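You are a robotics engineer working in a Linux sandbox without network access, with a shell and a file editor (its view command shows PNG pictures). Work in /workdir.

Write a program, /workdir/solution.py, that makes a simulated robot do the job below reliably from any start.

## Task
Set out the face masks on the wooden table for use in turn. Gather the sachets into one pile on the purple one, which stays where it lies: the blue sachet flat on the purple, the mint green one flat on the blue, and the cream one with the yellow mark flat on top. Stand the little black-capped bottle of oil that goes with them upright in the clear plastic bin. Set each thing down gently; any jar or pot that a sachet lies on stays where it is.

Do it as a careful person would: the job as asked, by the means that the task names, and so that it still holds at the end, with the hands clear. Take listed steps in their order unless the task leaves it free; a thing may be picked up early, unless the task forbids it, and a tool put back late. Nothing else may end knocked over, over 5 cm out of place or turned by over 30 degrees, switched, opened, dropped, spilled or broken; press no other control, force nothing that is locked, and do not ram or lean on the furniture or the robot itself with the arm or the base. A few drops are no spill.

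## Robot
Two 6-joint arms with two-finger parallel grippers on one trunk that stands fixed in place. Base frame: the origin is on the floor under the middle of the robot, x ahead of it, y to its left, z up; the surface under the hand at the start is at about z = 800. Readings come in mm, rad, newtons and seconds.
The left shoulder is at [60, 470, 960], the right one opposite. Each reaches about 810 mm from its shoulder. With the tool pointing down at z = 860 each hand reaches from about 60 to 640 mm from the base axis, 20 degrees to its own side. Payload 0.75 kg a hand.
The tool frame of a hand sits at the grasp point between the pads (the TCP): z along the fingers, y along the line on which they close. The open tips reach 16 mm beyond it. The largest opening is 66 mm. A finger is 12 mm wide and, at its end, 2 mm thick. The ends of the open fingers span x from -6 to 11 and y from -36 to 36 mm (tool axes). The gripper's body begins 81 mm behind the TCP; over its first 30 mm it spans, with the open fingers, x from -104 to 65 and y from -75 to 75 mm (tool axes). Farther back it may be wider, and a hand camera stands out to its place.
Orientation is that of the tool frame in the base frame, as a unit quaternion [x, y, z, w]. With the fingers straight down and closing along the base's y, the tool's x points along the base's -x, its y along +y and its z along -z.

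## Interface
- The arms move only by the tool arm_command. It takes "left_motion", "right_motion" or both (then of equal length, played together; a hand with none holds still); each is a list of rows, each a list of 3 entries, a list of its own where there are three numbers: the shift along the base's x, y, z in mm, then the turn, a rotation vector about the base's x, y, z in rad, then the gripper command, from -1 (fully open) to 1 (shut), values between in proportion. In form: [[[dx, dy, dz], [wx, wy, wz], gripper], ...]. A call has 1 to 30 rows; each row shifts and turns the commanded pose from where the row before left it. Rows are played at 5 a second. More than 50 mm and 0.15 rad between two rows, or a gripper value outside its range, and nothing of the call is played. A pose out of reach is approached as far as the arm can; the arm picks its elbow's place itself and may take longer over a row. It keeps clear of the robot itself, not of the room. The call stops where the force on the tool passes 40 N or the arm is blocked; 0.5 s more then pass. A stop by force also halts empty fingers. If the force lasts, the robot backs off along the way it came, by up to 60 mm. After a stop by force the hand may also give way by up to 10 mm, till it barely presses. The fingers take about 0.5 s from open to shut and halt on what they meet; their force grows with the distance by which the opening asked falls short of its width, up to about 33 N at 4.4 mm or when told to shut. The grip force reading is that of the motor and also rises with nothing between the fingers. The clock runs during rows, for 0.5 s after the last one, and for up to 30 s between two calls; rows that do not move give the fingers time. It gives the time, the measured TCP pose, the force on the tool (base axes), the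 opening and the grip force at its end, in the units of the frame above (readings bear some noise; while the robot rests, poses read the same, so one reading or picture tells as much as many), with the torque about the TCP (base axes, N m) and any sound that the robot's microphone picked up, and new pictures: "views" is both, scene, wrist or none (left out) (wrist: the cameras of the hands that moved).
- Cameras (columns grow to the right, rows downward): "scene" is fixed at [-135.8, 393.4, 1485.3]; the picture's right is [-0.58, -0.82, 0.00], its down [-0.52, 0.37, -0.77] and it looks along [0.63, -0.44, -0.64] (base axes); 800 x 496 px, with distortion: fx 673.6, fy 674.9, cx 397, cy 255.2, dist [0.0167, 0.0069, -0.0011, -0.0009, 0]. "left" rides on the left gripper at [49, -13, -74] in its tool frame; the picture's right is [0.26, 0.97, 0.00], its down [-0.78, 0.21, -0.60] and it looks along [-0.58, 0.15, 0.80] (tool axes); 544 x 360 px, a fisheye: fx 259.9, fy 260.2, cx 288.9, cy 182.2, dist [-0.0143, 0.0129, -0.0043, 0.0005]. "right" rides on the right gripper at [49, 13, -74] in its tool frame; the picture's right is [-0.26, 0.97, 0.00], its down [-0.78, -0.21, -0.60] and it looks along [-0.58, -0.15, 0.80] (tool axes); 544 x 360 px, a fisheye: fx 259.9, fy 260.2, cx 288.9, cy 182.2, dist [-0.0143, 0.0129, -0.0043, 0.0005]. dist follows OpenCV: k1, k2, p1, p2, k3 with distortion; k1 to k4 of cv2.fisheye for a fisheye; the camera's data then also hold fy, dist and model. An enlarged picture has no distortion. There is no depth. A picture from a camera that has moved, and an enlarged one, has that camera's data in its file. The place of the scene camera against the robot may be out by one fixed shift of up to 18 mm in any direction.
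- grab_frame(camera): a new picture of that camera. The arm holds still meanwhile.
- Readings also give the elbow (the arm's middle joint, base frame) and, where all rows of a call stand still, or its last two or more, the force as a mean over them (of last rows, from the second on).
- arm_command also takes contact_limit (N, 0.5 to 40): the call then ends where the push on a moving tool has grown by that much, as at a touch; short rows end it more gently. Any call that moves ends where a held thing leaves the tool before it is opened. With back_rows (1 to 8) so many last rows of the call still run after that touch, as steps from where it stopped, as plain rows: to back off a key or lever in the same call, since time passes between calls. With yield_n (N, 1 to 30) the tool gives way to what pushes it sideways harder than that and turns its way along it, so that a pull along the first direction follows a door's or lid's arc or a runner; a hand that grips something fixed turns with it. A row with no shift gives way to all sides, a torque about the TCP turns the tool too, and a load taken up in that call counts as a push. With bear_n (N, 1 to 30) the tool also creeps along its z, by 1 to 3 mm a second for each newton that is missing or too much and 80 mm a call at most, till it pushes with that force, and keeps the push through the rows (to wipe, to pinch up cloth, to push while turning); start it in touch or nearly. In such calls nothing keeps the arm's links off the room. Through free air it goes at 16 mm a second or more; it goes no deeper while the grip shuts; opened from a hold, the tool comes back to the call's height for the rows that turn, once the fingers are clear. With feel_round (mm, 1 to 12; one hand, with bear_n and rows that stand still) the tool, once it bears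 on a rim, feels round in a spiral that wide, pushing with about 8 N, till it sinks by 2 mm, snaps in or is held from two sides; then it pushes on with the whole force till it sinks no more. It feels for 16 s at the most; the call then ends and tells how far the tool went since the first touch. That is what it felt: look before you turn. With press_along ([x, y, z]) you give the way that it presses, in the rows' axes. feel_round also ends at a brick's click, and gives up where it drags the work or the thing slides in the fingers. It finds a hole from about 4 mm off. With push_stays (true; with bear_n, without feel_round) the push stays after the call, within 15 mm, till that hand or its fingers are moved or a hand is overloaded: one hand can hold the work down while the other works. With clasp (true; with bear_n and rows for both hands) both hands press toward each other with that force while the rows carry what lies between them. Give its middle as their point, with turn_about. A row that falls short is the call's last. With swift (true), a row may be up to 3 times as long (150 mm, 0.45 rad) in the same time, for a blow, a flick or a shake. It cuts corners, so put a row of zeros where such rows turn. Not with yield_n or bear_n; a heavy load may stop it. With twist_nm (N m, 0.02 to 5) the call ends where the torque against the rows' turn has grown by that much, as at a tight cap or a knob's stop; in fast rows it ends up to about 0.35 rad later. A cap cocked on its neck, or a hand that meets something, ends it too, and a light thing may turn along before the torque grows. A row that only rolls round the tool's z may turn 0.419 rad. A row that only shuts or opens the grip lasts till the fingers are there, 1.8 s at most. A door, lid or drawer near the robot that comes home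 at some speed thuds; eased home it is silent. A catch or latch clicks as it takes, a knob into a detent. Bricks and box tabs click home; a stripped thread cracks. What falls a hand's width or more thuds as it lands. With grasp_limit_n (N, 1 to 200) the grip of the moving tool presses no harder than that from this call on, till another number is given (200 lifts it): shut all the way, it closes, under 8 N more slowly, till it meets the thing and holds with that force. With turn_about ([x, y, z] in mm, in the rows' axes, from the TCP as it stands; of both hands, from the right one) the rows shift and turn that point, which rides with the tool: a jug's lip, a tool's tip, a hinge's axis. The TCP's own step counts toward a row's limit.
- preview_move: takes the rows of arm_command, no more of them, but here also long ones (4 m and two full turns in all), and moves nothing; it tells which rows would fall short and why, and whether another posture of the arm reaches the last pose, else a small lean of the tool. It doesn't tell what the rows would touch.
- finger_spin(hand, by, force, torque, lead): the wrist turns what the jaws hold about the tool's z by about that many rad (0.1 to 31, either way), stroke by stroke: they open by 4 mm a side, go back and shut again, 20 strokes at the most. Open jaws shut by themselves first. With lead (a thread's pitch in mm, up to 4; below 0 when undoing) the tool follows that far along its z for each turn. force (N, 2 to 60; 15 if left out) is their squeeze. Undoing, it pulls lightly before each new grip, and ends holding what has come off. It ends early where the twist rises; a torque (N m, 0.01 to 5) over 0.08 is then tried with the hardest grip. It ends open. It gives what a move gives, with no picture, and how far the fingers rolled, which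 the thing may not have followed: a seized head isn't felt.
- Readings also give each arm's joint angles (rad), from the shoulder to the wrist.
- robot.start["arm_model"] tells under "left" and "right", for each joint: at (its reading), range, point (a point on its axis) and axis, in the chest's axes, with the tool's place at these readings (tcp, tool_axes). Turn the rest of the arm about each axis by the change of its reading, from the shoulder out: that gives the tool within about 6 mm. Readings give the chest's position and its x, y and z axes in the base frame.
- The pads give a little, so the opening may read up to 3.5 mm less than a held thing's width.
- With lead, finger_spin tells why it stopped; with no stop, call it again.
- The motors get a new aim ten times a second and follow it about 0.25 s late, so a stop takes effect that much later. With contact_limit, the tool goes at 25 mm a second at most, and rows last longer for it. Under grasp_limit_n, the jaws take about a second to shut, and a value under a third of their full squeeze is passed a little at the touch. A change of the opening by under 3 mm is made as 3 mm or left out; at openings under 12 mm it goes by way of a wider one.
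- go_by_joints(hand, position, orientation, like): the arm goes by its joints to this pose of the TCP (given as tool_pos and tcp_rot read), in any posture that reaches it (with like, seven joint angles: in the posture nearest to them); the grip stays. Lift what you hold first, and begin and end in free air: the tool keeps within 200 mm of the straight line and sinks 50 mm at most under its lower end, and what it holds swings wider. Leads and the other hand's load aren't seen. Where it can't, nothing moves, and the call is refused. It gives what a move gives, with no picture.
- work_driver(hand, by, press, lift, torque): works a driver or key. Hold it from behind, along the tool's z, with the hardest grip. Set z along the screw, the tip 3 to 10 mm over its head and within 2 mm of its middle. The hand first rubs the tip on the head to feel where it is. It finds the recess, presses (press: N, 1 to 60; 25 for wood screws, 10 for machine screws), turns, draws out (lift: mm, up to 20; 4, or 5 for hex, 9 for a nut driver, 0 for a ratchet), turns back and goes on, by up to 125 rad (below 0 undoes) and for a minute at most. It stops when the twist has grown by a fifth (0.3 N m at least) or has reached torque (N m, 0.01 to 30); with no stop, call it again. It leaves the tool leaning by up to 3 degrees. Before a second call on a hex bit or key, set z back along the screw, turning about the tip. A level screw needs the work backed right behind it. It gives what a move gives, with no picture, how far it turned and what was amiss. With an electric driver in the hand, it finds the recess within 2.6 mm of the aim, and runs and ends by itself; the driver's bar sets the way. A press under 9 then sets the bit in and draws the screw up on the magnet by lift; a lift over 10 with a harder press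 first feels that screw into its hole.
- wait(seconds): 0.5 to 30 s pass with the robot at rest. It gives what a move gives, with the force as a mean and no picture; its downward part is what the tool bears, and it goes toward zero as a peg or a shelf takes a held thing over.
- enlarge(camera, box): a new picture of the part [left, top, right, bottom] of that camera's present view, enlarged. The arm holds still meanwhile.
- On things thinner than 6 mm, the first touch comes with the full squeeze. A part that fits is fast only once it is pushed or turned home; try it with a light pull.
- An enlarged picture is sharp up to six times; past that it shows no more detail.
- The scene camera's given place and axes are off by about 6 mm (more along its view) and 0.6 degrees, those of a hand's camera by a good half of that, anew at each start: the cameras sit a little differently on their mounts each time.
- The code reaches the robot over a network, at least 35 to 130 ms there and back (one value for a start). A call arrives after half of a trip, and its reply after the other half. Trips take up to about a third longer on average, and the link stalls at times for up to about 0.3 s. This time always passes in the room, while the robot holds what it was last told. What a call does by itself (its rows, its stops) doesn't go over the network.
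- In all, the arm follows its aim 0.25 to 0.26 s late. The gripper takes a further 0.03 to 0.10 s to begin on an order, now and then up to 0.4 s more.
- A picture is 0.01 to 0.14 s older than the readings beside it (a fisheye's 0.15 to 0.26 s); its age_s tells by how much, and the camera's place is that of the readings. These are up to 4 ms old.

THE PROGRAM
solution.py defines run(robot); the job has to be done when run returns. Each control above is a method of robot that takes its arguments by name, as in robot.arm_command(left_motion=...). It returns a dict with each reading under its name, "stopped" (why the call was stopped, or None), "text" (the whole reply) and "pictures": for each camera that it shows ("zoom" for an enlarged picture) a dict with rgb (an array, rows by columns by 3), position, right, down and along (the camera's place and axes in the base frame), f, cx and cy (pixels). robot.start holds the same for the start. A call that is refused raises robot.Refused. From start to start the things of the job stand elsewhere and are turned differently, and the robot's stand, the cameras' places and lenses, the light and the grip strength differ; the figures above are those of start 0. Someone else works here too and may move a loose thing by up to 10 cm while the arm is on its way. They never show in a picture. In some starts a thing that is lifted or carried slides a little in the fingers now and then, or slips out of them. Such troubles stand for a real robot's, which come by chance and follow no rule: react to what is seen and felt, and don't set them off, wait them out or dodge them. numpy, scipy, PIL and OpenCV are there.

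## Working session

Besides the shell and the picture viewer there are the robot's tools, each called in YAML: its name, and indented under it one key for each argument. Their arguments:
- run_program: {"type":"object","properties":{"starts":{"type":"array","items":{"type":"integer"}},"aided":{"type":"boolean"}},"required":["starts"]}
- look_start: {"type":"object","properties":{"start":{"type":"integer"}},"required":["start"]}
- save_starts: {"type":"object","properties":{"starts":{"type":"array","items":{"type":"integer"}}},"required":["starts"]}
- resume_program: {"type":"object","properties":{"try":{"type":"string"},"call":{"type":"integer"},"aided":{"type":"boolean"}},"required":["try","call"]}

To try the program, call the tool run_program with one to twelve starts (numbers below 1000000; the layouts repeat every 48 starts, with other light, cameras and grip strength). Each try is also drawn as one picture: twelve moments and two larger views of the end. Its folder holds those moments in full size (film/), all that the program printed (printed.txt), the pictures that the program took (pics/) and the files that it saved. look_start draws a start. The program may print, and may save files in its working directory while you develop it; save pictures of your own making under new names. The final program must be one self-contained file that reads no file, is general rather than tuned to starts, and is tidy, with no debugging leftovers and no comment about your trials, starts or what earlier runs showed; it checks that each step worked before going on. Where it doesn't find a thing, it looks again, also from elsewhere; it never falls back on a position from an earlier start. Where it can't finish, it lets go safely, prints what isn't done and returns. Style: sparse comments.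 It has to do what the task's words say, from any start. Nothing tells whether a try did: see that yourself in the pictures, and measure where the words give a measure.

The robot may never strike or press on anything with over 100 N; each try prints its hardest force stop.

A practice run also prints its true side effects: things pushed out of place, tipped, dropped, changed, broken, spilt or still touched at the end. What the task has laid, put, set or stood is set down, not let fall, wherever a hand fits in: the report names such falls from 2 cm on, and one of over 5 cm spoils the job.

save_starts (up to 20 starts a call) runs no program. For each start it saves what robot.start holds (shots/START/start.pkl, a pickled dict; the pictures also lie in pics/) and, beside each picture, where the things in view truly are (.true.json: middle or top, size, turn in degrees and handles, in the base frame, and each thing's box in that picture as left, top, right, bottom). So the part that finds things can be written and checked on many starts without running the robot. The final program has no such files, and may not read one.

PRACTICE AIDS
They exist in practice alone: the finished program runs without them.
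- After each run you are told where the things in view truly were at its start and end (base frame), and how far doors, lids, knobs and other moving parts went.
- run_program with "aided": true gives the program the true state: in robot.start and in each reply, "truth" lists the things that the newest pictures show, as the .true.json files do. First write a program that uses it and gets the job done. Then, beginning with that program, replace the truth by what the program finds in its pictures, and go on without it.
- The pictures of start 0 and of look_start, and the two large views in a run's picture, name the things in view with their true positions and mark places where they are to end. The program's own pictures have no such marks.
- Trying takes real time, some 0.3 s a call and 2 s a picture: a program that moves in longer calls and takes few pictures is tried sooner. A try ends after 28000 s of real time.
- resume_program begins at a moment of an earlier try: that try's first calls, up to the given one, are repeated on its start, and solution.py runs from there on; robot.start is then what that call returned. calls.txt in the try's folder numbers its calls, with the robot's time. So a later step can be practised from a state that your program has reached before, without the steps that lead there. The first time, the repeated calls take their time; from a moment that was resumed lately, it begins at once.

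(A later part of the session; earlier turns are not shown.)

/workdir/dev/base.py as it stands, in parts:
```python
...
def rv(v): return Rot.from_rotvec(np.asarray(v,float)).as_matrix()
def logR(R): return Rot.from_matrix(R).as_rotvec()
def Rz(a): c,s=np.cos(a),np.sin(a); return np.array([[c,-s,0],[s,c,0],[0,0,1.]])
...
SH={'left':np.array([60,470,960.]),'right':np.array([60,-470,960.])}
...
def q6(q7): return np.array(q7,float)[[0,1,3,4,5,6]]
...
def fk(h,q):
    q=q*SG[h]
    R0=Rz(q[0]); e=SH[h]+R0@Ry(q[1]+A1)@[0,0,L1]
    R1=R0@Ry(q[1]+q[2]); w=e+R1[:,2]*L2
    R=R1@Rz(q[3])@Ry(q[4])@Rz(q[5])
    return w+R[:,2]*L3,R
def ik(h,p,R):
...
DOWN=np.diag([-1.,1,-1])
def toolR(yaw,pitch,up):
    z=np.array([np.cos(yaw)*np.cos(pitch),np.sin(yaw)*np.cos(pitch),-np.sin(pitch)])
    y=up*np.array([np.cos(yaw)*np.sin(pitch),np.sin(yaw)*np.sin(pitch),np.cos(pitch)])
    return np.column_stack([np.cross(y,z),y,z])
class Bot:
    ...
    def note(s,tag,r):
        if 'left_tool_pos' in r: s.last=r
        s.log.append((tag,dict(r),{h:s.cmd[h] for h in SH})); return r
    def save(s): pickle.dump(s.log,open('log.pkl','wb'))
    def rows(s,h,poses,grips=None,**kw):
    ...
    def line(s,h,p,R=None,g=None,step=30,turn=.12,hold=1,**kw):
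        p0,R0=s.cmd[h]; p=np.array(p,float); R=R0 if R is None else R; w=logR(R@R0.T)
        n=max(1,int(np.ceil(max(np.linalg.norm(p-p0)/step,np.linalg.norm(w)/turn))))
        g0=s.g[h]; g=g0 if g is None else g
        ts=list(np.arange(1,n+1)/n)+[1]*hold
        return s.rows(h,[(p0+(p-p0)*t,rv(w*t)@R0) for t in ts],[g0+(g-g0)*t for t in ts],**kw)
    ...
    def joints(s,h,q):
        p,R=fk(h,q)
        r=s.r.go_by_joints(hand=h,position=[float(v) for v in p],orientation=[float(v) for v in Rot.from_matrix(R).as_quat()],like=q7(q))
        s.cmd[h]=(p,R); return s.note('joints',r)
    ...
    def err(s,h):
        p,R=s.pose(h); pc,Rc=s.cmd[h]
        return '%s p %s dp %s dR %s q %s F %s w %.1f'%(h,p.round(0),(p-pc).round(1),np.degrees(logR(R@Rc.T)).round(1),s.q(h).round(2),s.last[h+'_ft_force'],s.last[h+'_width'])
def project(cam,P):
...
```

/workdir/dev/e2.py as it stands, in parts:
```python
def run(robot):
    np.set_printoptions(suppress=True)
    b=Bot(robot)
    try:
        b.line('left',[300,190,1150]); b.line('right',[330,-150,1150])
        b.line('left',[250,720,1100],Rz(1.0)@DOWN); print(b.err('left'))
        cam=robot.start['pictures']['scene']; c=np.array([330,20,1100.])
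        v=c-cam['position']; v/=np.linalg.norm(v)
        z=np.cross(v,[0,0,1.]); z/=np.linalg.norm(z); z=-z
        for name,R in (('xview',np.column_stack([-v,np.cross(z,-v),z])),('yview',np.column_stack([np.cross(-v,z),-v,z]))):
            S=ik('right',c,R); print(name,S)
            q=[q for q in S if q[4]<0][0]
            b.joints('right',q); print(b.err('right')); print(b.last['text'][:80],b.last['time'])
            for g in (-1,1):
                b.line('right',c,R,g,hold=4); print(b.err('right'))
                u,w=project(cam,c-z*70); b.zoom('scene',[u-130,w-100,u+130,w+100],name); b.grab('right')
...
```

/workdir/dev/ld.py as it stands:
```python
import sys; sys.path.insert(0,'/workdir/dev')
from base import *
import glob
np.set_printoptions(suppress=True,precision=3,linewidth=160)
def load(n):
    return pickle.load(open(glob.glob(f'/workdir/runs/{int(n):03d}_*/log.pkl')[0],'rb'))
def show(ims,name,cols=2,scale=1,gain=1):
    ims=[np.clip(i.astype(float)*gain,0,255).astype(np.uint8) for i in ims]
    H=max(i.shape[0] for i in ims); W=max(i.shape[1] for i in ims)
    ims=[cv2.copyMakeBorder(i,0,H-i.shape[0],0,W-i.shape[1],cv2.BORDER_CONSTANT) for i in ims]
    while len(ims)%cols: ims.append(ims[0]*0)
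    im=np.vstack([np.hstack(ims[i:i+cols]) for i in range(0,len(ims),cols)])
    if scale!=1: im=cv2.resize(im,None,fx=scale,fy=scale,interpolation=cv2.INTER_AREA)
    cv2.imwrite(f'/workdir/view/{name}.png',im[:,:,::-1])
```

```bash
cd /workdir; head -20 runs/006_start0/printed.txt | cut -c1-220; python3 - <<'E'
import sys; sys.path.insert(0,'/workdir/dev')
from ld import *
L=load(6)
ims=[];tips=[]
for i,(t,r,c) in enumerate(L):
    if 'right_tool_pos' in r: last=r
    if t.endswith('view') or t=='tip':
        cam=r['pictures']['zoom']; im=np.clip((cam['rgb']/255.)**.6*400,0,255).astype(np.uint8)
        p=np.array(last['right_tool_pos']); R=Rot.from_quat(last['right_tcp_rot']).as_matrix()
        if t!='tip': ax=1 if t=='xview' else 0
        # rectify onto the tool plane, 3 px per mm
        s=3 if t!='tip' else 8
        zs=np.arange(30,-230 if t!='tip' else -70,-1/s); ys=np.arange(-115,115,1/s) if t!='tip' else np.arange(-45,45,1/s)
        Z,Y=np.meshgrid(zs,ys)
        uv=project(cam,p+Z[...,None]*R[:,2]+Y[...,None]*R[:,ax]).astype(np.float32)
        o=cv2.remap(im,uv[...,0],uv[...,1],cv2.INTER_LINEAR)
        for z in range(20,-230,-20):
            x=int((30-z)*s); cv2.line(o,(x,0),(x,o.shape[0]),(255,0,0),1); cv2.putText(o,str(z),(x,12),0,.4,(255,255,0))
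        for y in range(-100,101,20):
            x=int((y-ys[0])*s); cv2.line(o,(0,x),(o.shape[1],x),(255,0,0),1); cv2.putText(o,str(y),(0,x),0,.4,(255,255,0))
        (ims if t!='tip' else tips).append(o)
show([ims[0],ims[1],ims[3],tips[1]],'b')
show([r['pictures'][h]['rgb'] for t,r,c in L if t=='err' for h in r['pictures']][0:18:1][:6]+[r['pictures'][h]['rgb'] for t,r,c in L if t=='err' for h in r['pictures']][12:15],'a',cols=3,scale=.9)
E
```

```text
left p [ 247.  717. 1101.] dp [-2.8 -2.9  1.4] dR [-0.5 -0.4 -0.1] q [-0.93 -0.15  1.61  0.01  1.69  0.07] F [-5.8, -10.7, -7.1] w 66.0
xview [array([ 1.16125521,  0.14834862,  1.93800359, -2.6364094 ,  0.5746622 ,
       -1.43227345]), array([ 1.16125521,  0.14834862,  1.93800359,  0.50518325, -0.5746622 ,
        1.7093192 ])]
right p [ 334.   24. 1076.] dp [  3.6   4.4 -23.7] dR [-2.4  1.4  0. ] q [ 1.16  0.19  1.94  0.51 -0.56  1.71] F [8.0, 16.5, -2.7] w 66.0
time: 11.5
left_tool_pos: [247.8, 718.2, 1102.0]
left_tcp_rot: [-0.479, 0.878, - 11.5
right p [ 333.   24. 1076.] dp [  3.1   4.3 -23.6] dR [-2.5  1.3  0.1] q [ 1.16  0.19  1.94  0.5  -0.56  1.71] F [6.6, 14.3, -2.7] w 66.0
right p [ 333.   24. 1078.] dp [  3.3   3.7 -21.8] dR [-2.1  1.  -0. ] q [ 1.16  0.19  1.94  0.5  -0.57  1.72] F [6.7, 13.0, -2.1] w 0.0
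yview [array([ 1.16125521,  0.14834862,  1.93800359, -2.6364094 ,  0.5746622 ,
       -3.00306978]), array([ 1.16125521,  0.14834862,  1.93800359,  0.50518325, -0.5746622 ,
        0.13852288])]
right p [ 332.   24. 1078.] dp [  1.7   4.1 -21.9] dR [-1.8  1.3  0.3] q [ 1.16  0.18  1.94  0.5  -0.57  0.15] F [3.7, 11.2, -3.4] w 66.0
time: 20.1
left_tool_pos: [247.9, 719.1, 1102.7]
left_tcp_rot: [-0.48, 0.877, -0 20.1
right p [ 332.   24. 1078.] dp [  1.6   4.  -21.7] dR [-1.9  1.2  0.2] q [ 1.16  0.18  1.94  0.5  -0.57  0.15] F [4.6, 10.6, -3.3] w 66.0
right p [ 332.   23. 1078.] dp [  1.8   3.1 -22.1] dR [-2.   1.3 -0.2] q [ 1.16  0.18  1.94  0.51 -0.57  0.14] F [5.3, 7.7, -3.7] w 0.0
right p [ 302. -298. 1087.] dp [  1.6   2.4 -12.7] dR [-1.3  1.7  0.5] q [ 0.62 -0.18  1.68  0.    1.68  0.61] F [0.5, 1.8, -8.1] w 66.0
```

View /workdir/view/b.png

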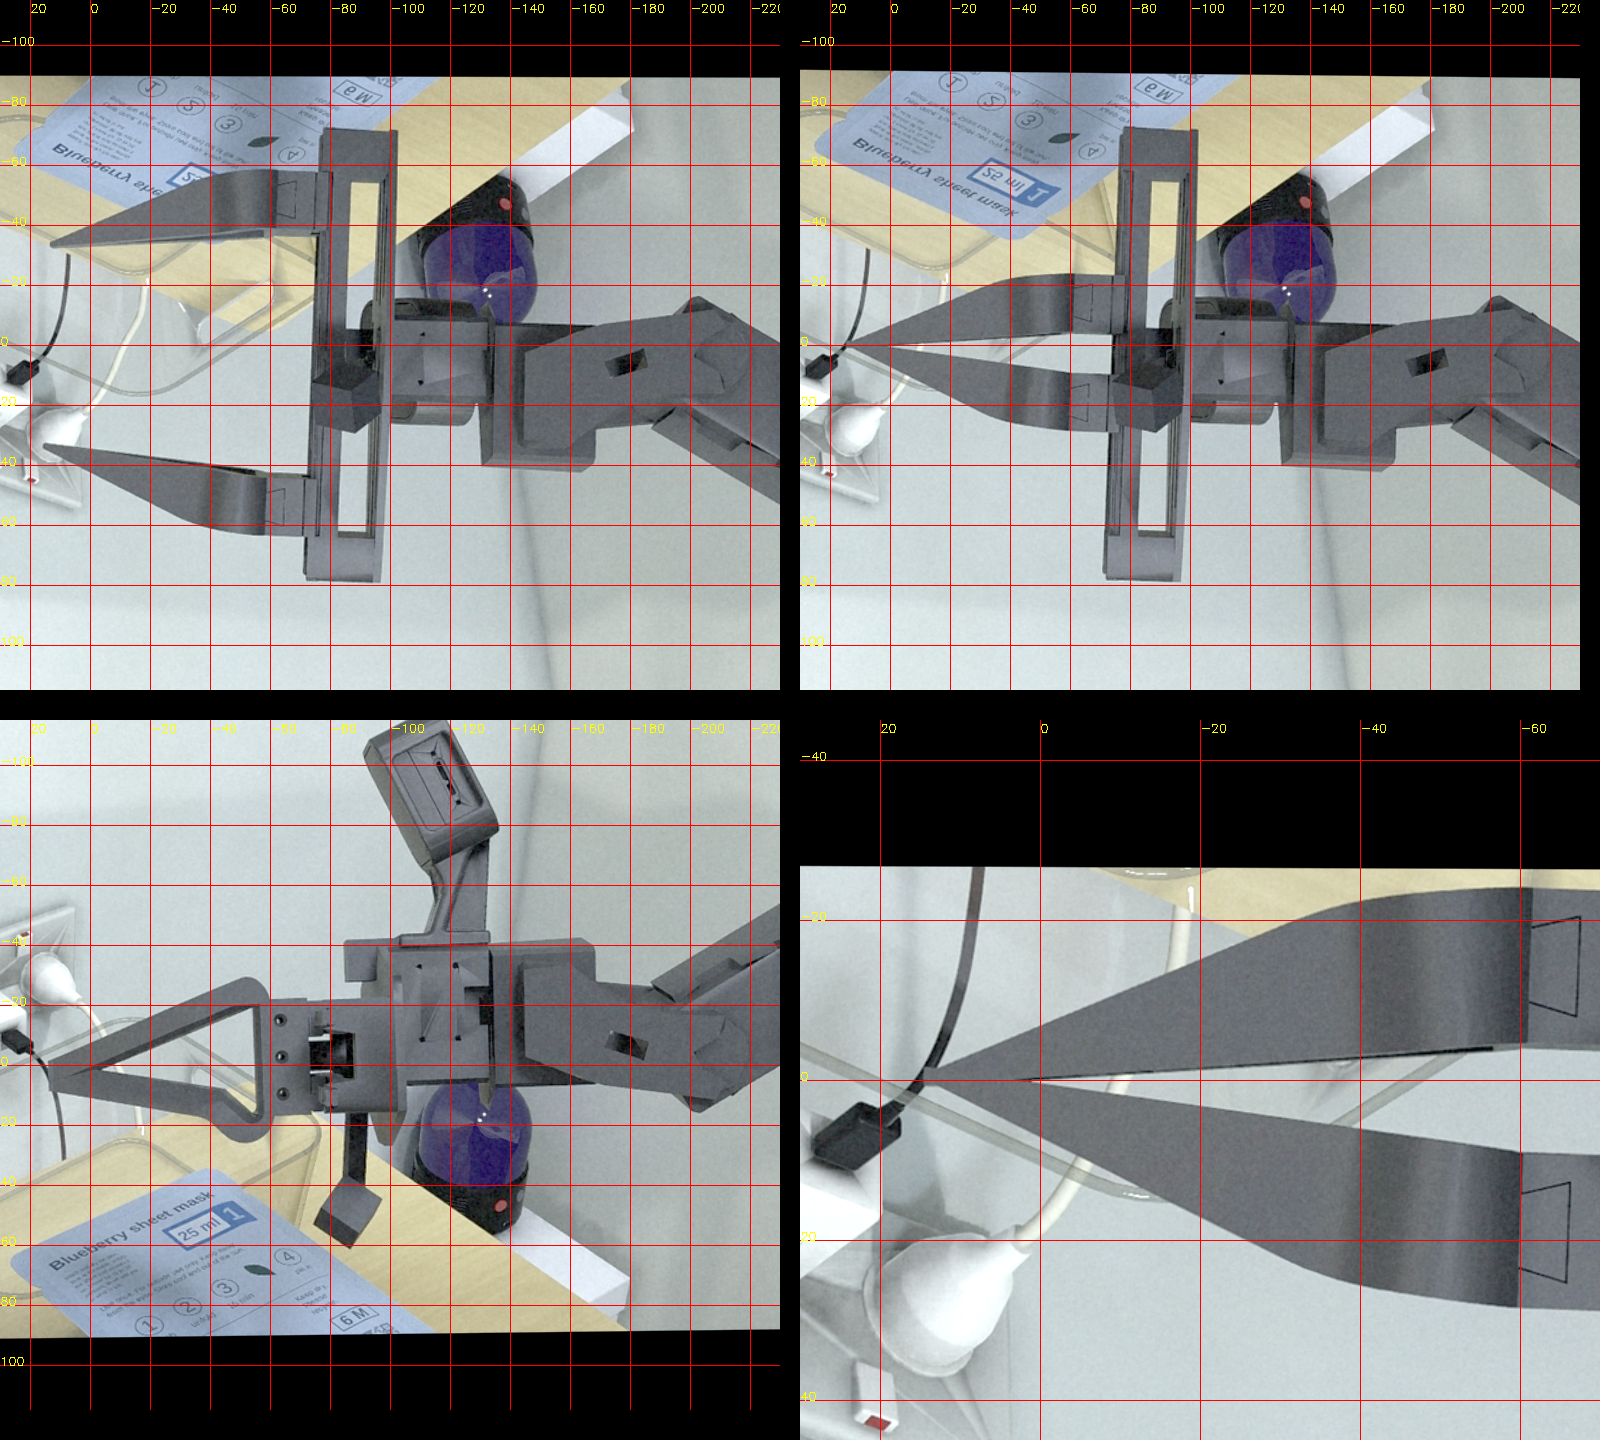

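View /workdir/view/a.png

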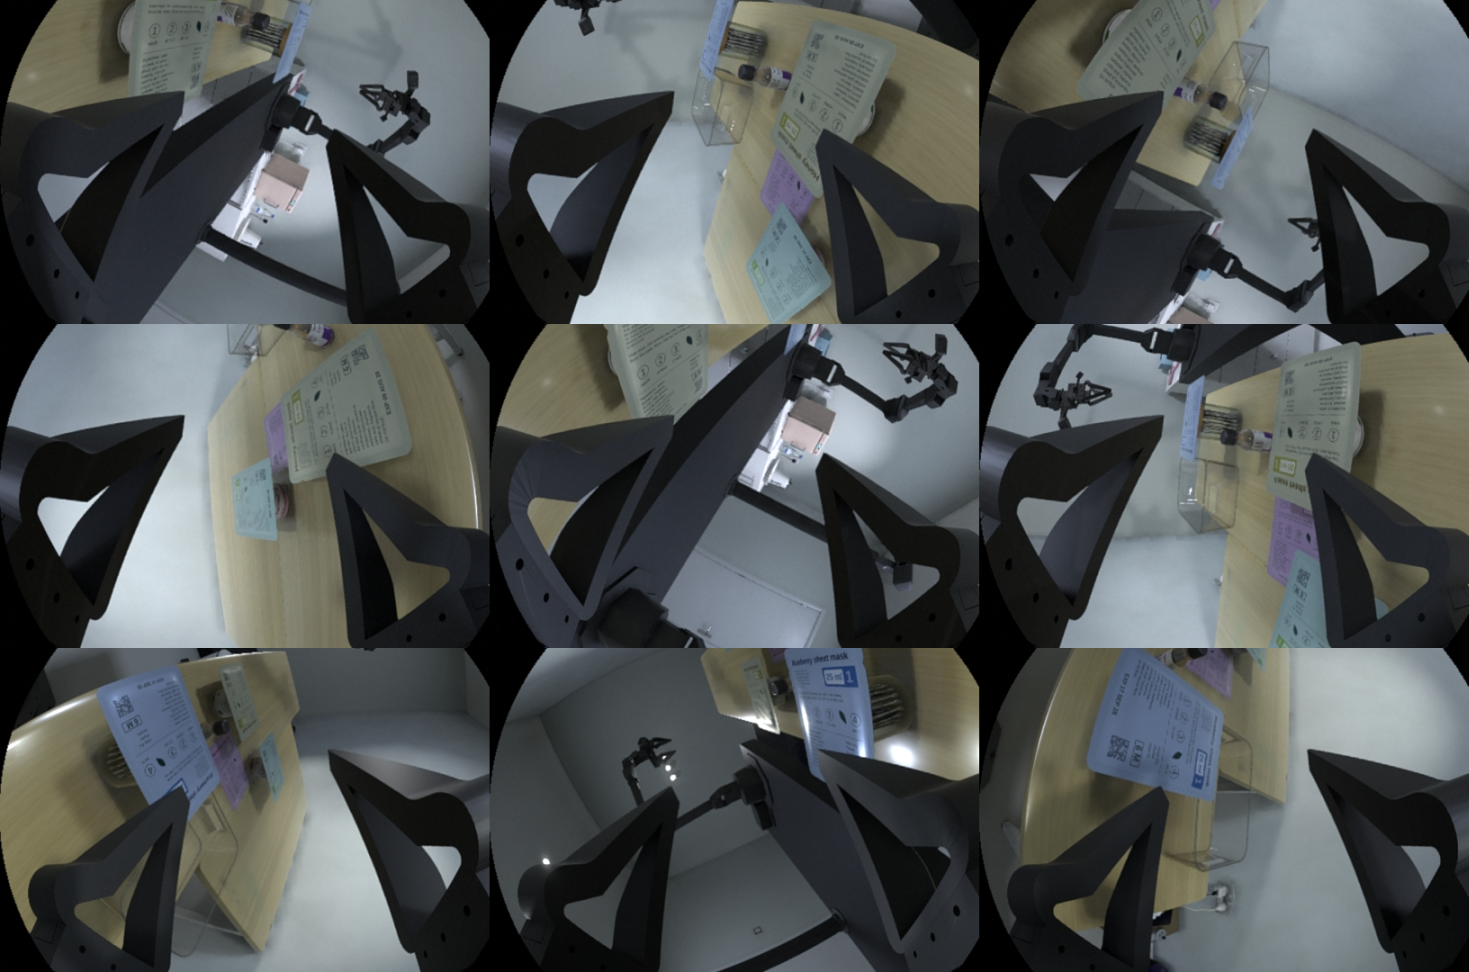

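```bash
cd /workdir; cat >> dev/ld.py <<'E'
import json
def truth(s):
    T=[]
    for c in ['scene','left','right']: T+=[t for t in json.load(open(f'/workdir/shots/{s%48}/pics/000_{c}.true.json'))['things'] if 'centre' in t]
    return name_truth(T)
def name_truth(T):
    o={}; S=sorted({(tuple(t['centre']),t['yaw']) for t in T if t['name']=='face mask sachet' and 'centre' in t})
    for c,y in S:
        n='blue' if c[2]>880 else 'purple' if c[2]<820 else 'mint' if 'cream' in o else 'cream'
        o[n]=np.array([c[0],c[1],c[2]+.5,np.radians(y+90)])
    for t in T:
        if 'centre' not in t: continue
        if t['name']=='oil dropper bottle': o['oil']=np.array([*t['centre'],0.])
        if t['name']=='clear organiser bin': o['bin']=np.array([*t['centre'],np.radians(t['yaw']+90)])
    return o
def start(s): return pickle.load(open(f'/workdir/shots/{s}/start.pkl','rb'))
E
python3 - <<'E'
import sys; sys.path.insert(0,'/workdir/dev')
from ld import *
img=np.full((800,1600,3),255,np.uint8)
col={'blue':(0,0,255),'purple':(200,0,200),'mint':(0,200,160),'cream':(150,150,0),'table':(150,70,0)}
import collections; D=collections.defaultdict(list)
for s in range(48):
    T=truth(s); d=start(s)
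    for c,cam in d['pictures'].items():
        im=cam['rgb'].astype(float)+1; F=np.dstack([np.log(im[...,0]/im[...,1]),np.log(im[...,2]/im[...,1]),im[...,1]])
        Fs=cv2.blur(F,(5,5))
        tab=(Fs[...,0]-Fs[...,1]>.35)&(Fs[...,2]>35)&(Fs[...,1]<-.2)
        t=np.median(Fs[tab],0); D['table',c=='scene'].append(t)
        cv2.circle(img,(int(400+t[0]*700),int(400-t[1]*500)),3,col['table'],-1 if c=='scene' else 1)
        for n in ('blue','purple','mint','cream'):
            o=T[n]; g=np.mgrid[-50:51:5,-35:36:5].reshape(2,-1).T; P=np.c_[g,0*g[:,0]]@Rz(o[3]).T+o[:3]
            uv=project(cam,P).round().astype(int); ok=(uv>=0).all(1)&(uv[:,0]<im.shape[1])&(uv[:,1]<im.shape[0])
            f=Fs[uv[ok,1],uv[ok,0]]; f=f[f[:,2]>.6*t[2]]
            if len(f)<280: continue
            m=np.median(f,0); D[n,c=='scene'].append(np.r_[m[:2],m[:2]-t[:2],m[2]/t[2]])
            cv2.circle(img,(int(400+m[0]*700),int(400-m[1]*500)),3,col[n],-1 if c=='scene' else 1)
            cv2.circle(img,(int(1300+(m[0]-t[0])*700),int(700-(m[1]-t[1])*500)),3,col[n],-1 if c=='scene' else 1)
for k,v in sorted(D.items()): print(k,len(v),np.median(v,0),np.std(v,0))
show([img],'a',cols=1,scale=.6)
E
```

```text
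('blue', False) 53 [-0.143  0.209 -0.222  0.525  0.953] [0.028 0.034 0.013 0.029 0.098]
('blue', True) 30 [-0.152  0.209 -0.223  0.516  0.95 ] [0.029 0.062 0.028 0.056 0.162]
('cream', False) 52 [-0.042 -0.113 -0.12   0.206  0.967] [0.03  0.025 0.008 0.024 0.125]
('cream', True) 39 [-0.055 -0.116 -0.12   0.2    0.987] [0.022 0.027 0.01  0.026 0.144]
('mint', False) 48 [-0.176 -0.001 -0.25   0.314  1.232] [0.03  0.023 0.01  0.022 0.213]
('mint', True) 36 [-0.197  0.011 -0.262  0.325  0.982] [0.028 0.029 0.018 0.028 0.22 ]
('purple', False) 19 [0.129 0.183 0.037 0.494 0.831] [0.032 0.033 0.013 0.031 0.099]
('purple', True) 28 [0.112 0.207 0.045 0.519 0.808] [0.082 0.062 0.075 0.057 0.161]
('table', False) 96 [  0.077  -0.323 103.78 ] [ 0.023  0.021 17.136]
('table', True) 48 [ 0.068 -0.313 69.12 ] [ 0.016  0.013 11.859]
```

View /workdir/view/a.png

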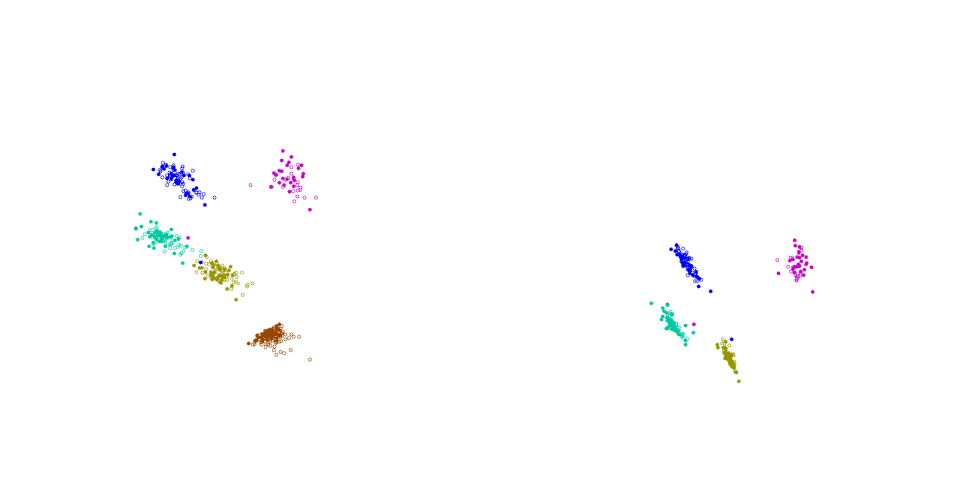

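```bash
cd /workdir; cat > dev/vis.py <<'E'
from scipy.optimize import least_squares
from scipy.ndimage import uniform_filter1d
HUE={'purple':(.04,.50),'blue':(-.222,.52),'mint':(-.255,.32),'cream':(-.12,.20)}
GREY=np.array([-.10,.32]); HALF=np.array([79.,57.5])
def outline(n=(14,10),inset=11):
    P=[];N=[]
    for ax in (0,1):
        for s in (1,-1):
            for t in np.linspace(-HALF[ax]+inset,HALF[ax]-inset,n[ax]):
                p=np.zeros(3); p[ax]=t; p[1-ax]=s*HALF[1-ax]; v=np.zeros(3); v[1-ax]=s
                P.append(p); N.append(v)
    return np.array(P),np.array(N)
EP,EN=outline((24,18))
def sample(img,uv):
    sh=uv.shape[:-1]; u=uv.reshape(-1,2).astype(np.float32); n=len(u); pad=(-n)%1000
    u=np.r_[u,np.zeros((pad,2),np.float32)].reshape(-1,1000,2)
    o=cv2.remap(img,u[...,0],u[...,1],cv2.INTER_LINEAR,borderValue=0)
    return o.reshape(n+pad,*img.shape[2:])[:n].reshape(*sh,*img.shape[2:])
def finger_pts(w):
    out=[]
    for s in (1,-1):
        P=[[x,s*(w/2+y),z] for z,xs,ys in ((16,(-6,9),(0,2.5)),(-40,(-24,20),(5,25)),(-55,(-30,27),(6,27)),(-78,(-23,19),(7,27))) for x in xs for y in ys]
        out.append(np.array(P,float))
    return out
class View:
    def __init__(s,cam,tool=None,width=66):
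        s.cam=cam; s.tool=tool; s.e=np.zeros(6); s.pivot=np.array(cam['position'],float) if tool is None else tool[0]
        im=cv2.GaussianBlur(cam['rgb'].astype(np.float32),(0,0),.7)+1; s.im=im
        L=np.log(im); F=np.dstack([L[...,0]-L[...,1],L[...,2]-L[...,1]])
        Fs=cv2.blur(F,(5,5)); wood=(Fs[...,0]-Fs[...,1]>.3)&(Fs[...,1]<-.2)&(im[...,1]>30)&(Fs[...,0]<.2)
        s.F=F-np.median(Fs[wood],0); s.lum=im[...,1]/np.median(im[...,1][wood])
        s.ok=np.ones(F.shape[:2],np.float32)
        if tool is not None:
            for P in finger_pts(width):
                P=(P[:,None]+(P[None]-P[:,None])*np.linspace(0,1,7)[:,None,None,None]).reshape(-1,3)
                cv2.fillConvexPoly(s.ok,cv2.convexHull(project(cam,P@tool[1].T+tool[0]).astype(np.int32)),0)
            if cam.get('model')=='fisheye':
                y,x=np.indices(s.ok.shape); s.ok[np.hypot(x-cam['cx'],y-cam['cy'])>1.05*cam['f']]=0
        s.M={}
    def member(s,name):
        if name not in s.M:
            c=np.array(HUE[name]); d=(GREY-c); t=np.clip((s.F-c)@d/(d@d),-.5,.35)
            r=np.linalg.norm(s.F-c-t[...,None]*d,axis=-1)
            s.M[name]=(np.clip((.11-r)/.06,0,1)*np.clip((s.lum-.25)/.15,0,1)).astype(np.float32)
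        return s.M[name]
    def px(s,P,e=None):
        e=s.e if e is None else e
        return project(s.cam,(P-s.pivot-e[:3])@rv(e[3:])+s.pivot)
    def eye(s): return rv(s.e[3:])@(s.cam['position']-s.pivot)+s.pivot+s.e[:3]
def place(o,P): return P@Rz(o[3]).T+o[:3]
def hidden(v,P,W,name):
    eye=v.eye(); h=np.zeros(len(P),bool)
    for k,o in W.items():
        if k==name or k not in HUE: continue
        t=(o[2]-eye[2])/(P[:,2]-eye[2]); X=(eye+t[:,None]*(P-eye)-o[:3])@Rz(o[3])
        h|=(t>0)&(t<1)&(np.abs(X[:,:2])<HALF+3).all(1)
    return h
def edges(v,name,W,reach):
    o=W[name]; P=place(o,EP); N=EN@Rz(o[3]).T; T=np.cross(N,[0,0,1.])
    uv=v.px(P); t=v.px(P+T)-uv; n=np.c_[t[:,1],-t[:,0]]; n/=np.linalg.norm(n,axis=1)[:,None]
    n*=np.sign(((v.px(P+N)-uv)*n).sum(1))[:,None]; t/=np.linalg.norm(t,axis=1)[:,None]
    k=6; s=np.arange(-reach-k/2,reach+k/2+.1,.5)
    G=uv[:,None,None]+s[None,:,None,None]*n[:,None,None]+np.array([-1.,0,1])[None,None,:,None]*t[:,None,None]
    m=sample(v.member(name),G).mean(2); ok=sample(v.ok,G).min(2); c=sample(v.im,G).mean(2)
    cs=np.c_[np.zeros(len(m)),np.cumsum(m,1)]; i=np.arange(k,len(s)-k+1)
    sc=(2*cs[:,i]-cs[:,i-k]-cs[:,i+k])/k
    j=i[np.argmax(sc-.15*np.abs(s[i])/reach,1)]; a=np.arange(len(m)); good=(sc[a,j-k]>.45)&~hidden(v,P,W,name)
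    win=j[:,None]+np.arange(-k,k); good&=ok[a[:,None],win].min(1)>.99
    c=c[a[:,None],win]; ci,co=c[:,:2].mean(1),c[:,-2:].mean(1); d=ci-co
    f=np.clip(((c-co[:,None])*d[:,None]).sum(-1)/((d*d).sum(-1)[:,None]+1e-6),0,1)
    pos=s[j-k]-.25+.5*f.sum(1)
    good&=~((co[:,1]<.45*ci[:,1])&(co[:,2]>.85*co[:,1]))
    return EP[good],(uv+pos[:,None]*n)[good],n[good]
def coarse(v,W,names,span=.13):
    g=np.mgrid[-72:73:12,-50:51:12.5].reshape(2,-1).T; inner=np.c_[g,0*g[:,0]]; ring=(EP+EN*8)[::2]
    eye=v.eye(); best=[]; c=v.cam; A=np.arange(-span,span+.001,.013)
    sets=[]
    for k in names:
        for Q,w in ((inner,1/len(inner)),(ring,-.7/len(ring))):
            P=place(W[k],Q); sets.append((k,P[~hidden(v,P,W,k)],w))
    E=[]
    for a in A:
        for b in A:
            R=rv(a*c['right']+b*c['down']); E.append(np.r_[R@(v.pivot+v.e[:3]-eye)+eye-v.pivot,logR(R@rv(v.e[3:]))])
    sc=np.zeros(len(E))
    for k,P,w in sets:
        uv=np.array([v.px(P,e) for e in E]); sc+=w*((sample(v.member(k),uv)-.3)*sample(v.ok,uv)).sum(1)
    v.e=E[int(np.argmax(sc))]
def localise(v,W,names,sig=(8,.06)):
    coarse(v,W,names); S=np.repeat(sig,3)
    for reach in (14,8,4,3):
        D=[(place(W[k],m),y,n) for k in names for m,y,n in [edges(v,k,W,reach)]]
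        P,y,n=[np.concatenate(x) for x in zip(*D)]
        def res(e):
            r=((v.px(P,e)-y)*n).sum(1); c=reach/5
            return np.r_[np.sign(r)*c*np.sqrt(np.log1p((r/c)**2))/1.0,e/S]
        v.e=least_squares(res,v.e,x_scale=S).x
    r=((v.px(P)-y)*n).sum(1)
    return len(r),np.median(np.abs(r)) if len(r) else 9,y
E
cat >> dev/ld.py <<'E'
exec(open('/workdir/dev/vis.py').read())
def toolpose(r,h): return np.array(r[h+'_tool_pos']),Rot.from_quat(r[h+'_tcp_rot']).as_matrix()
E
python3 - <<'E'
import sys; sys.path.insert(0,'/workdir/dev')
from ld import *
L=load(6); W=truth(0); ims=[]
for i,(t,r,c) in enumerate(L):
    if 'right_tool_pos' in r: last=r
    if t=='err':
        h=list(r['pictures'])[0]; v=View(r['pictures'][h],toolpose(last,h),66)
        n,m,y=localise(v,W,list(HUE))
        print(h,n,'%.2f'%m,'dt',v.e[:3].round(1),'dR',np.degrees(v.e[3:]).round(1),'tool',np.degrees(v.tool[1].T@v.e[3:]).round(1),'q',q6(last[h+'_joint angles']).round(2))
        im=v.cam['rgb'].copy(); im[v.ok==0,0]=90
        for k in HUE:
            for p in v.px(place(W[k],EP)): cv2.circle(im,tuple(p.round().astype(int).tolist()),0,(255,255,0),-1)
        for p in y: cv2.circle(im,tuple(p.round().astype(int).tolist()),1,(255,0,0),-1)
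        ims.append(im)
show([ims[i] for i in (1,3,5,7,12,14)],'a',cols=3)
for s in range(8):
    d=start(s); W=truth(s)
    for h in SH:
        v=View(d['pictures'][h],toolpose(d,h)); n,m,y=localise(v,W,list(HUE))
        print(s,h,n,'%.2f'%m,'dt',v.e[:3].round(1),'dR',np.degrees(v.e[3:]).round(1))
E
```

```text
left 93 0.21 dt [-7.9 -5.3 -2.4] dR [ 0.7  1.5 -1.6] tool [ 0.7 -2.  -0.8] q [-0.08  0.13  2.17  1.25  1.39  2.43]
left 229 0.16 dt [ 0.3 -3.6 -5.6] dR [ 1.2  1.8 -1.7] tool [-1.2  2.2 -1.1] q [-0.08  0.13  2.17  1.25  1.4  -0.7 ]
left 112 0.18 dt [-0.8 -7.3 -1.7] dR [ 0.6  0.8 -0.8] tool [ 1.  -0.8  0.1] q [ 0.46 -0.49  2.81 -0.75 -0.47 -1.  ]
left 181 0.14 dt [ 3.3 -1.7 -6.5] dR [ 1.   0.8 -0.7] tool [-1.3  0.5  0.4] q [ 0.46 -0.49  2.81 -0.76 -0.48  2.14]
left 43 0.20 dt [-1.9 -1.7 -1.8] dR [ 2.   1.8 -1.4] tool [ 1.1 -2.1 -1.9] q [0.   0.45 1.67 1.04 1.72 2.48]
left 184 0.16 dt [ 0.1 -3.4 -6.4] dR [ 2.3  1.5 -1.3] tool [-1.5  2.  -1.7] q [ 0.    0.45  1.67  1.04  1.73 -0.65]
left 159 0.23 dt [-4.8 -5.6 -2.1] dR [ 1.4  2.1 -1.3] tool [ 1.4 -1.9 -1.5] q [-0.18  0.73  1.18  1.17  1.62  2.77]
left 104 0.08 dt [ 1.4 -4.8 -7.1] dR [ 1.8  2.  -1.2] tool [-1.8  1.7 -1.4] q [-0.18  0.74  1.17  1.18  1.62 -0.35]
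left 132 0.16 dt [-0.9 -8.4 -2.9] dR [ 0.7  1.  -0.5] tool [ 1.2 -0.5 -0.1] q [-0.04  0.15  2.18 -1.34 -0.8  -0.69]
left 94 0.09 dt [ 1.5 -6.2 -3.5] dR [ 0.   1.1 -1.6] tool [-0.8  1.8 -0.1] q [-0.04  0.12  2.18  1.79  0.8  -0.68]
left 75 0.13 dt [  2.9 -14.7   3.1] dR [-0.6 -0.8 -1.6] tool [-0.8 -1.8  0. ] q [ 0.7   0.07  2.26  1.21 -0.7  -2.39]
left 102 0.13 dt [ 1.8 -6.5 -1.2] dR [-0.9 -0.3 -1.8] tool [ 0.3  2.  -0.1] q [ 0.71  0.08  2.25  1.2  -0.71  0.76]
right 284 0.12 dt [4.3 0.8 6.4] dR [2.1 0.2 0.6] tool [-2.1  0.6 -0.1] q [ 0.32  0.06  2.09  1.42  1.12 -0.48]
right 88 0.31 dt [12.8 -3.2 -3.4] dR [-0.4 -0.5 -3. ] tool [-0.3  3.   0.6] q [ 0.32  0.05  2.11 -1.71 -1.11 -0.49]
right 147 0.18 dt [ 6.9 -2.5 -7.1] dR [-1.   1.8 -0.4] tool [ 2.  -0.2  0.7] q [ 1.04 -0.28  2.48  0.76 -0.33  0.93]
right 230 0.18 dt [  5.9  -3.5 -10.8] dR [-1.   2.3  0.8] tool [-2.3 -1.1  0.6] q [ 1.05 -0.28  2.48  0.77 -0.34 -2.22]
right 252 0.16 dt [ 3.2 -2.6  8.3] dR [2.  0.7 0.9] tool [-2.1  0.8 -0.5] q [ 0.29  0.41  1.58  1.19  1.55 -0.43]
right 22 0.09 dt [ 0.  -3.6  3.8] dR [ 1.7 -0.9  0.8] tool [ 1.1 -0.2 -1.7] q [0.29 0.42 1.57 1.19 1.55 2.71]
0 left 252 0.14 dt [ 6.4  3.5 -0.8] dR [ 2.1 -1.2  1.6]
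0 right 100 0.15 dt [ 3.5 -5.9 -0.5] dR [-1.   1.9  0.4]
1 left 182 0.15 dt [0.3 1.1 2.8] dR [ 1.4 -1.1 -2.7]
1 right 161 0.10 dt [ 3.7 -3.6 -1.2] dR [-1.4 -1.9  0.3]
2 left 276 0.18 dt [-0.6 -3.   7.4] dR [ 1.2 -3.2 -1.6]
2 right 103 0.10 dt [-0.8  8.6 -3.1] dR [-1.2 -4.1  1.2]
3 left 178 0.12 dt [-1.1  0.3 -1.4] dR [ 2.3 -2.2  0.9]
3 right 157 0.14 dt [-0.8  8.2  0.4] dR [ 0.2 -1.8  0. ]
4 left 201 0.13 dt [-0.3  7.   1.1] dR [-0.1  1.8  1.5]
4 right 102 0.10 dt [-3.4  7.   0.2] dR [ 2.6 -0.4 -0. ]
5 left 243 0.13 dt [ 0.4 -2.3  2.3] dR [ 1.6 -2.7 -2. ]
5 right 123 0.13 dt [-0.1  7.   3.8] dR [-0.6 -1.5  1.1]
6 left 236 0.17 dt [-2.5 -1.1  0.9] dR [-5.   1.9  0.5]
6 right 105 0.12 dt [0.2 7.2 0.3] dR [ 0.8 -1.4  2.7]
7 left 169 0.14 dt [-2.5 -9.8  6.9] dR [-4.2 -1.4 -2.5]
7 right 113 0.10 dt [4.6 3.2 0.7] dR [-0.8 -1.5 -1.2]
```

View /workdir/view/a.png

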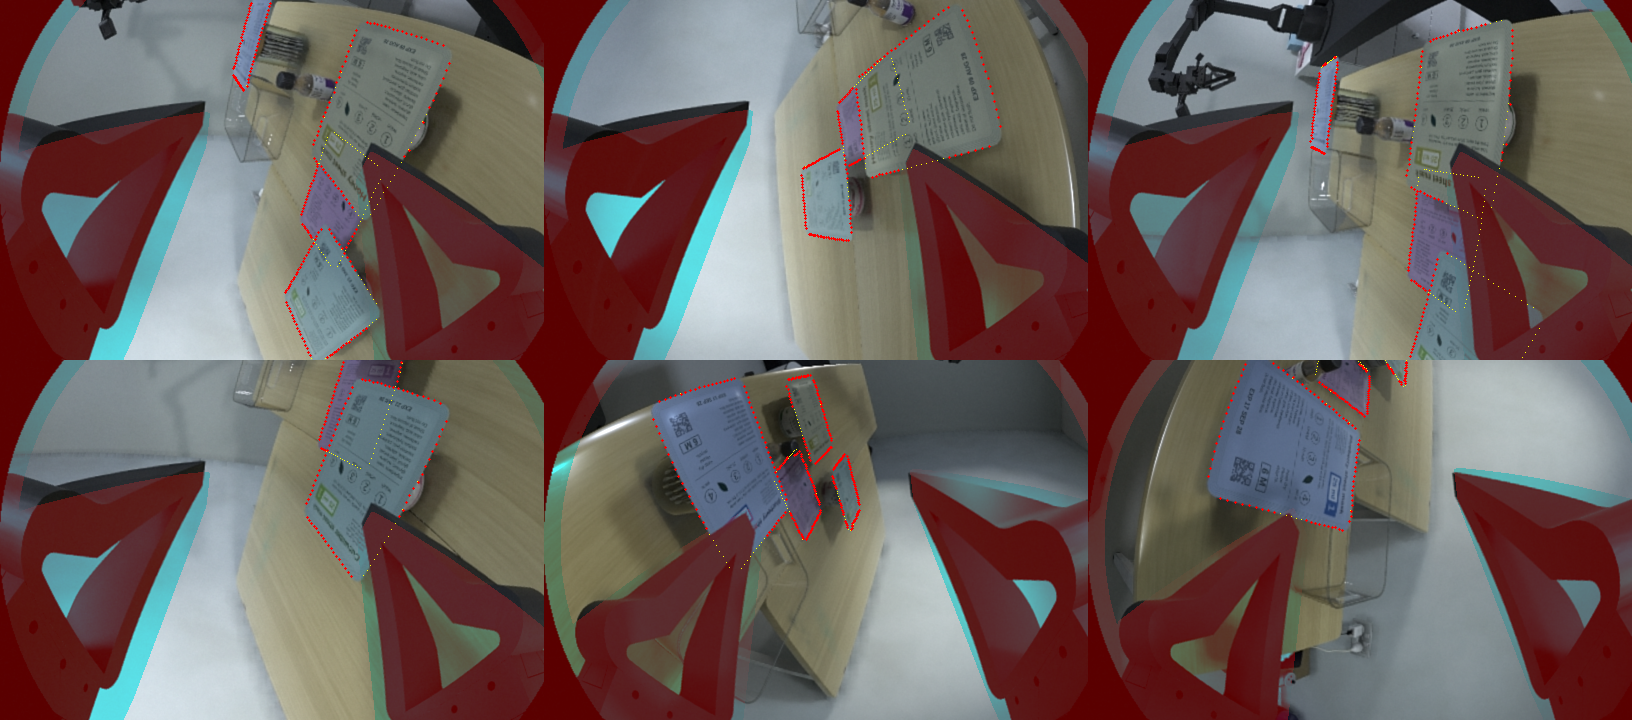

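```bash
cd /workdir; cat > dev/e3.py <<'E'
def run(robot):
    np.set_printoptions(suppress=True)
    b=Bot(robot); rng=np.random.default_rng(0)
    try:
        b.line('left',[300,190,1150]); b.line('right',[330,-150,1150]); b.line('right',[250,-650,1100],Rz(-.8)@DOWN)
        h='left'
        for p,yaw,pitch in (([380,270,1020],-1.57,.3),([560,150,1040],-.9,.5),([340,-80,1060],-1.5,.3)):
            R=toolR(yaw,pitch,-1); p=np.array(p,float)
            q=[q for q in ik(h,p,R) if q[4]>0][0]
            b.joints(h,q); print(b.err(h))
            for j in range(6):
                d=np.zeros(6); d[j]=.012 if j<3 else .03
                for k in [1,2,3,4,3,2,1,0,-1,-2,-1,0]:
                    P=fk(h,q+k*d); r=b.rows(h,[P]); b.log[-1]=('step%d'%j,)+b.log[-1][1:]
            b.note('wait',robot.wait(seconds=3))
    finally: b.save()
E
cat dev/base.py dev/e3.py > solution.py
```

```text
(no output)
```

run_program:
  starts: [0]

```text
start 0: the program ran to its end; ended at 212 s after 225 calls; force stops 0; side effects: none; picture: runs/007_start0/film.png
truly, at the start (base frame, mm): oil dropper bottle middle [400.0, 64.0, 840.0], turned -90.0 degrees; face mask sachet middle [370.0, -76.0, 897.0], turned -90.0 degrees; face mask sachet middle [520.0, 162.0, 802.0], turned 96.0 degrees; face mask sachet middle [580.0, 274.0, 855.0], turned -90.0 degrees; face mask sachet middle [380.0, 204.0, 855.0], turned -90.0 degrees; cotton bud pot middle [370.0, -76.0, 847.0], turned -90.0 degrees; lid middle [400.0, 64.0, 874.0], turned -90.0 degrees; clear organiser bin middle [521.0, -115.0, 837.0], turned -176.0 degrees; clay mask jar middle [380.0, 204.0, 825.0], turned -90.0 degrees
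truly, at the end (base frame, mm): oil dropper bottle middle [400.0, 64.0, 840.0], turned -90.0 degrees; face mask sachet middle [370.0, -76.0, 897.0], turned -90.0 degrees; face mask sachet middle [520.0, 162.0, 802.0], turned 96.0 degrees; face mask sachet middle [580.0, 274.0, 855.0], turned -90.0 degrees; face mask sachet middle [380.0, 204.0, 855.0], turned -90.0 degrees; cotton bud pot middle [370.0, -76.0, 847.0], turned -90.0 degrees; lid middle [400.0, 64.0, 874.0], turned -90.0 degrees; clear organiser bin middle [521.0, -115.0, 837.0], turned -176.0 degrees; dial middle [-50.0, -720.0, 868.0], turned to 0.0 degrees (shut 0.0, open 355.0); kitchen timer middle [-50.0, -720.0, 837.0], turned -170.0 degrees; hand mirror middle [60.0, -850.0, 826.0], turned -82.0 degrees
truly, parts that move: dial turns from 0 (shut) to 355 (open) degrees: 0 at the start, 0 to 0 on the way, 0 at the end
left p [ 380.  269. 1010.] dp [  0.   -0.7 -10.3] dR [ 0.6  1.9 -0.6] q [ 0.03  0.09  2.14  1.33  1.38 -0.6 ] F [13.7, -0.2, -3.8] w 66.0
left p [ 557.  152. 1031.] dp [-2.9  1.8 -9.4] dR [ 0.5  1.4 -0.2] q [0.44 0.31 1.6  1.07 0.47 0.32] F [-14.2, 7.1, -0.6] w 66.0
left p [ 341.  -77. 1050.] dp [  1.2   2.7 -10.2] dR [1.  0.3 0.4] q [ 0.93  0.38  1.55  1.55  0.53 -0.16] F [-9.0, 10.6, 1.2] w 66.0
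```

```bash
cd /workdir; python3 - <<'E'
import sys; sys.path.insert(0,'/workdir/dev')
from ld import *
L=load(7); h='left'; prev=None
import itertools
for t,G in itertools.groupby(L[3:],key=lambda x:x[0]):
    G=list(G); D=[]
    for _,r,c in G:
        q=q6(r[h+'_joint angles']); qc=min(ik(h,*c[h]),key=lambda x:abs(x-q).sum()); D.append((q-qc)*1000)
    D=np.array(D).round().astype(int)
    if t.startswith('step'): j=int(t[4]); print(t,D[:,j],' all at end',D[-1])
    else: print(t,D)
E
```

```text
joints [[  4  28  -4 -14   2   8]]
step0 [-4 -4 -2 -4  1  3  3  2  4  4 -3 -3]  all at end [-3 25  3 -9 -3  3]
step1 [13  1 -1 -1 11 23 30 32 31 33 17  5]  all at end [-1  5  5 -5 -3 -1]
step2 [-3 -2 -3 -3  9 12 12 14 14 12 -2 -4]  all at end [-1  5 -4 -5 -1  1]
step3 [-14 -13 -11 -12  -3   3   2   2  -1  -1 -13 -14]  all at end [  1   7   3 -14  -1   1]
step4 [-8 -5 -7 -6  1  5  4  6  4  6 -8 -5]  all at end [-1  9  3 -7 -5 -1]
step5 [-5 -9  0 -4  5  9  2  8  3  9 -8 -8]  all at end [-1  9  5 -5 -3 -8]
wait [[-1  9  5 -5 -1 -8]]
joints [[-2  4 14 -5  9  5]]
step0 [ 0 -2 -4 -5  2  3  3  3  3  4 -3 -1]  all at end [-1  8  7 -3  2  5]
step1 [ 4  5  5  3 19 31 43 44 44 44 30 18]  all at end [-1 18  5  2 -1 -2]
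step2 [ 2 -3 -3  1 11 14  9 12 14 12  0  0]  all at end [-1 18  0  2  4 -4]
step3 [  4   5   5   6  10   7  11   4  -3  -2 -24  -7]  all at end [-1 18  5 -7  2  1]
step4 [-3  0  0 -1  7  7 11 11  8  8 -3 -3]  all at end [-1 18  5 -7 -3  7]
step5 [  1 -10 -14  -9  13  13  10   3  -9   9   5  -2]  all at end [-1 18  5 -5  4 -2]
wait [[-1 18  4 -5  6  0]]
joints [[-3  4 18  1 -7 -6]]
step0 [-3 -4  0 -2  3  3  1  2  2  4 -5 -4]  all at end [-4  9 10 -9  2  2]
step1 [ 4  5  5  7 19 31 41 44 46 46 34 20]  all at end [-1 20  8  1  0 -5]
step2 [ 3  5  3  4 16 15 15 15 15 13  1 -3]  all at end [-1 20 -3 -9  2  6]
step3 [-15 -20   2 -14  -5   2  -1  -7   2  11 -16  -4]  all at end [-1 20  4 -4  0 -3]
step4 [-5 -7 -8 -8  3  5 10  2  8  3 -5 -5]  all at end [ 1 20  6 -9 -5  4]
step5 [  7   5  -9   3  10   3  13   4  10  -4   8 -17]  all at end [  1  20   6   3   0 -17]
wait [[  1  20   8   3   0 -17]]
```

```bash
cd /workdir; python3 - <<'E'
import sys; sys.path.insert(0,'/workdir/dev')
from ld import *
ims=[]
col={'blue':(0,0,255),'purple':(200,0,200),'mint':(0,200,160),'cream':(170,170,0),'bin':(90,90,90)}
for s in range(48):
    W=truth(s); im=np.full((190,260,3),255,np.uint8); k=.27
    f=lambda P:np.c_[130-(P[:,1]-20)*k,185-(P[:,0]-50)*k].round().astype(np.int32)
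    for n,o in W.items():
        if n=='oil': cv2.circle(im,tuple(f(o[None])[0].tolist()),int(16*k),(0,0,0),-1); continue
        hx,hy=(103,73) if n=='bin' else HALF
        cv2.polylines(im,[f(place(o,np.array([[hx,hy,0],[hx,-hy,0],[-hx,-hy,0],[-hx,hy,0]])))],True,col[n],1,cv2.LINE_AA)
        if n in('blue','mint','cream'): cv2.circle(im,tuple(f(o[None])[0].tolist()),int(36*k),col[n],1)
    for h in SH: cv2.circle(im,tuple(f(SH[h][None])[0].tolist()),5,(255,0,0),-1)
    cv2.putText(im,str(s),(3,14),0,.5,(0,0,0)); cv2.rectangle(im,(0,0),(259,189),(200,200,200))
    ims.append(im)
show(ims,'a',cols=6)
E
```

```text
(no output)
```

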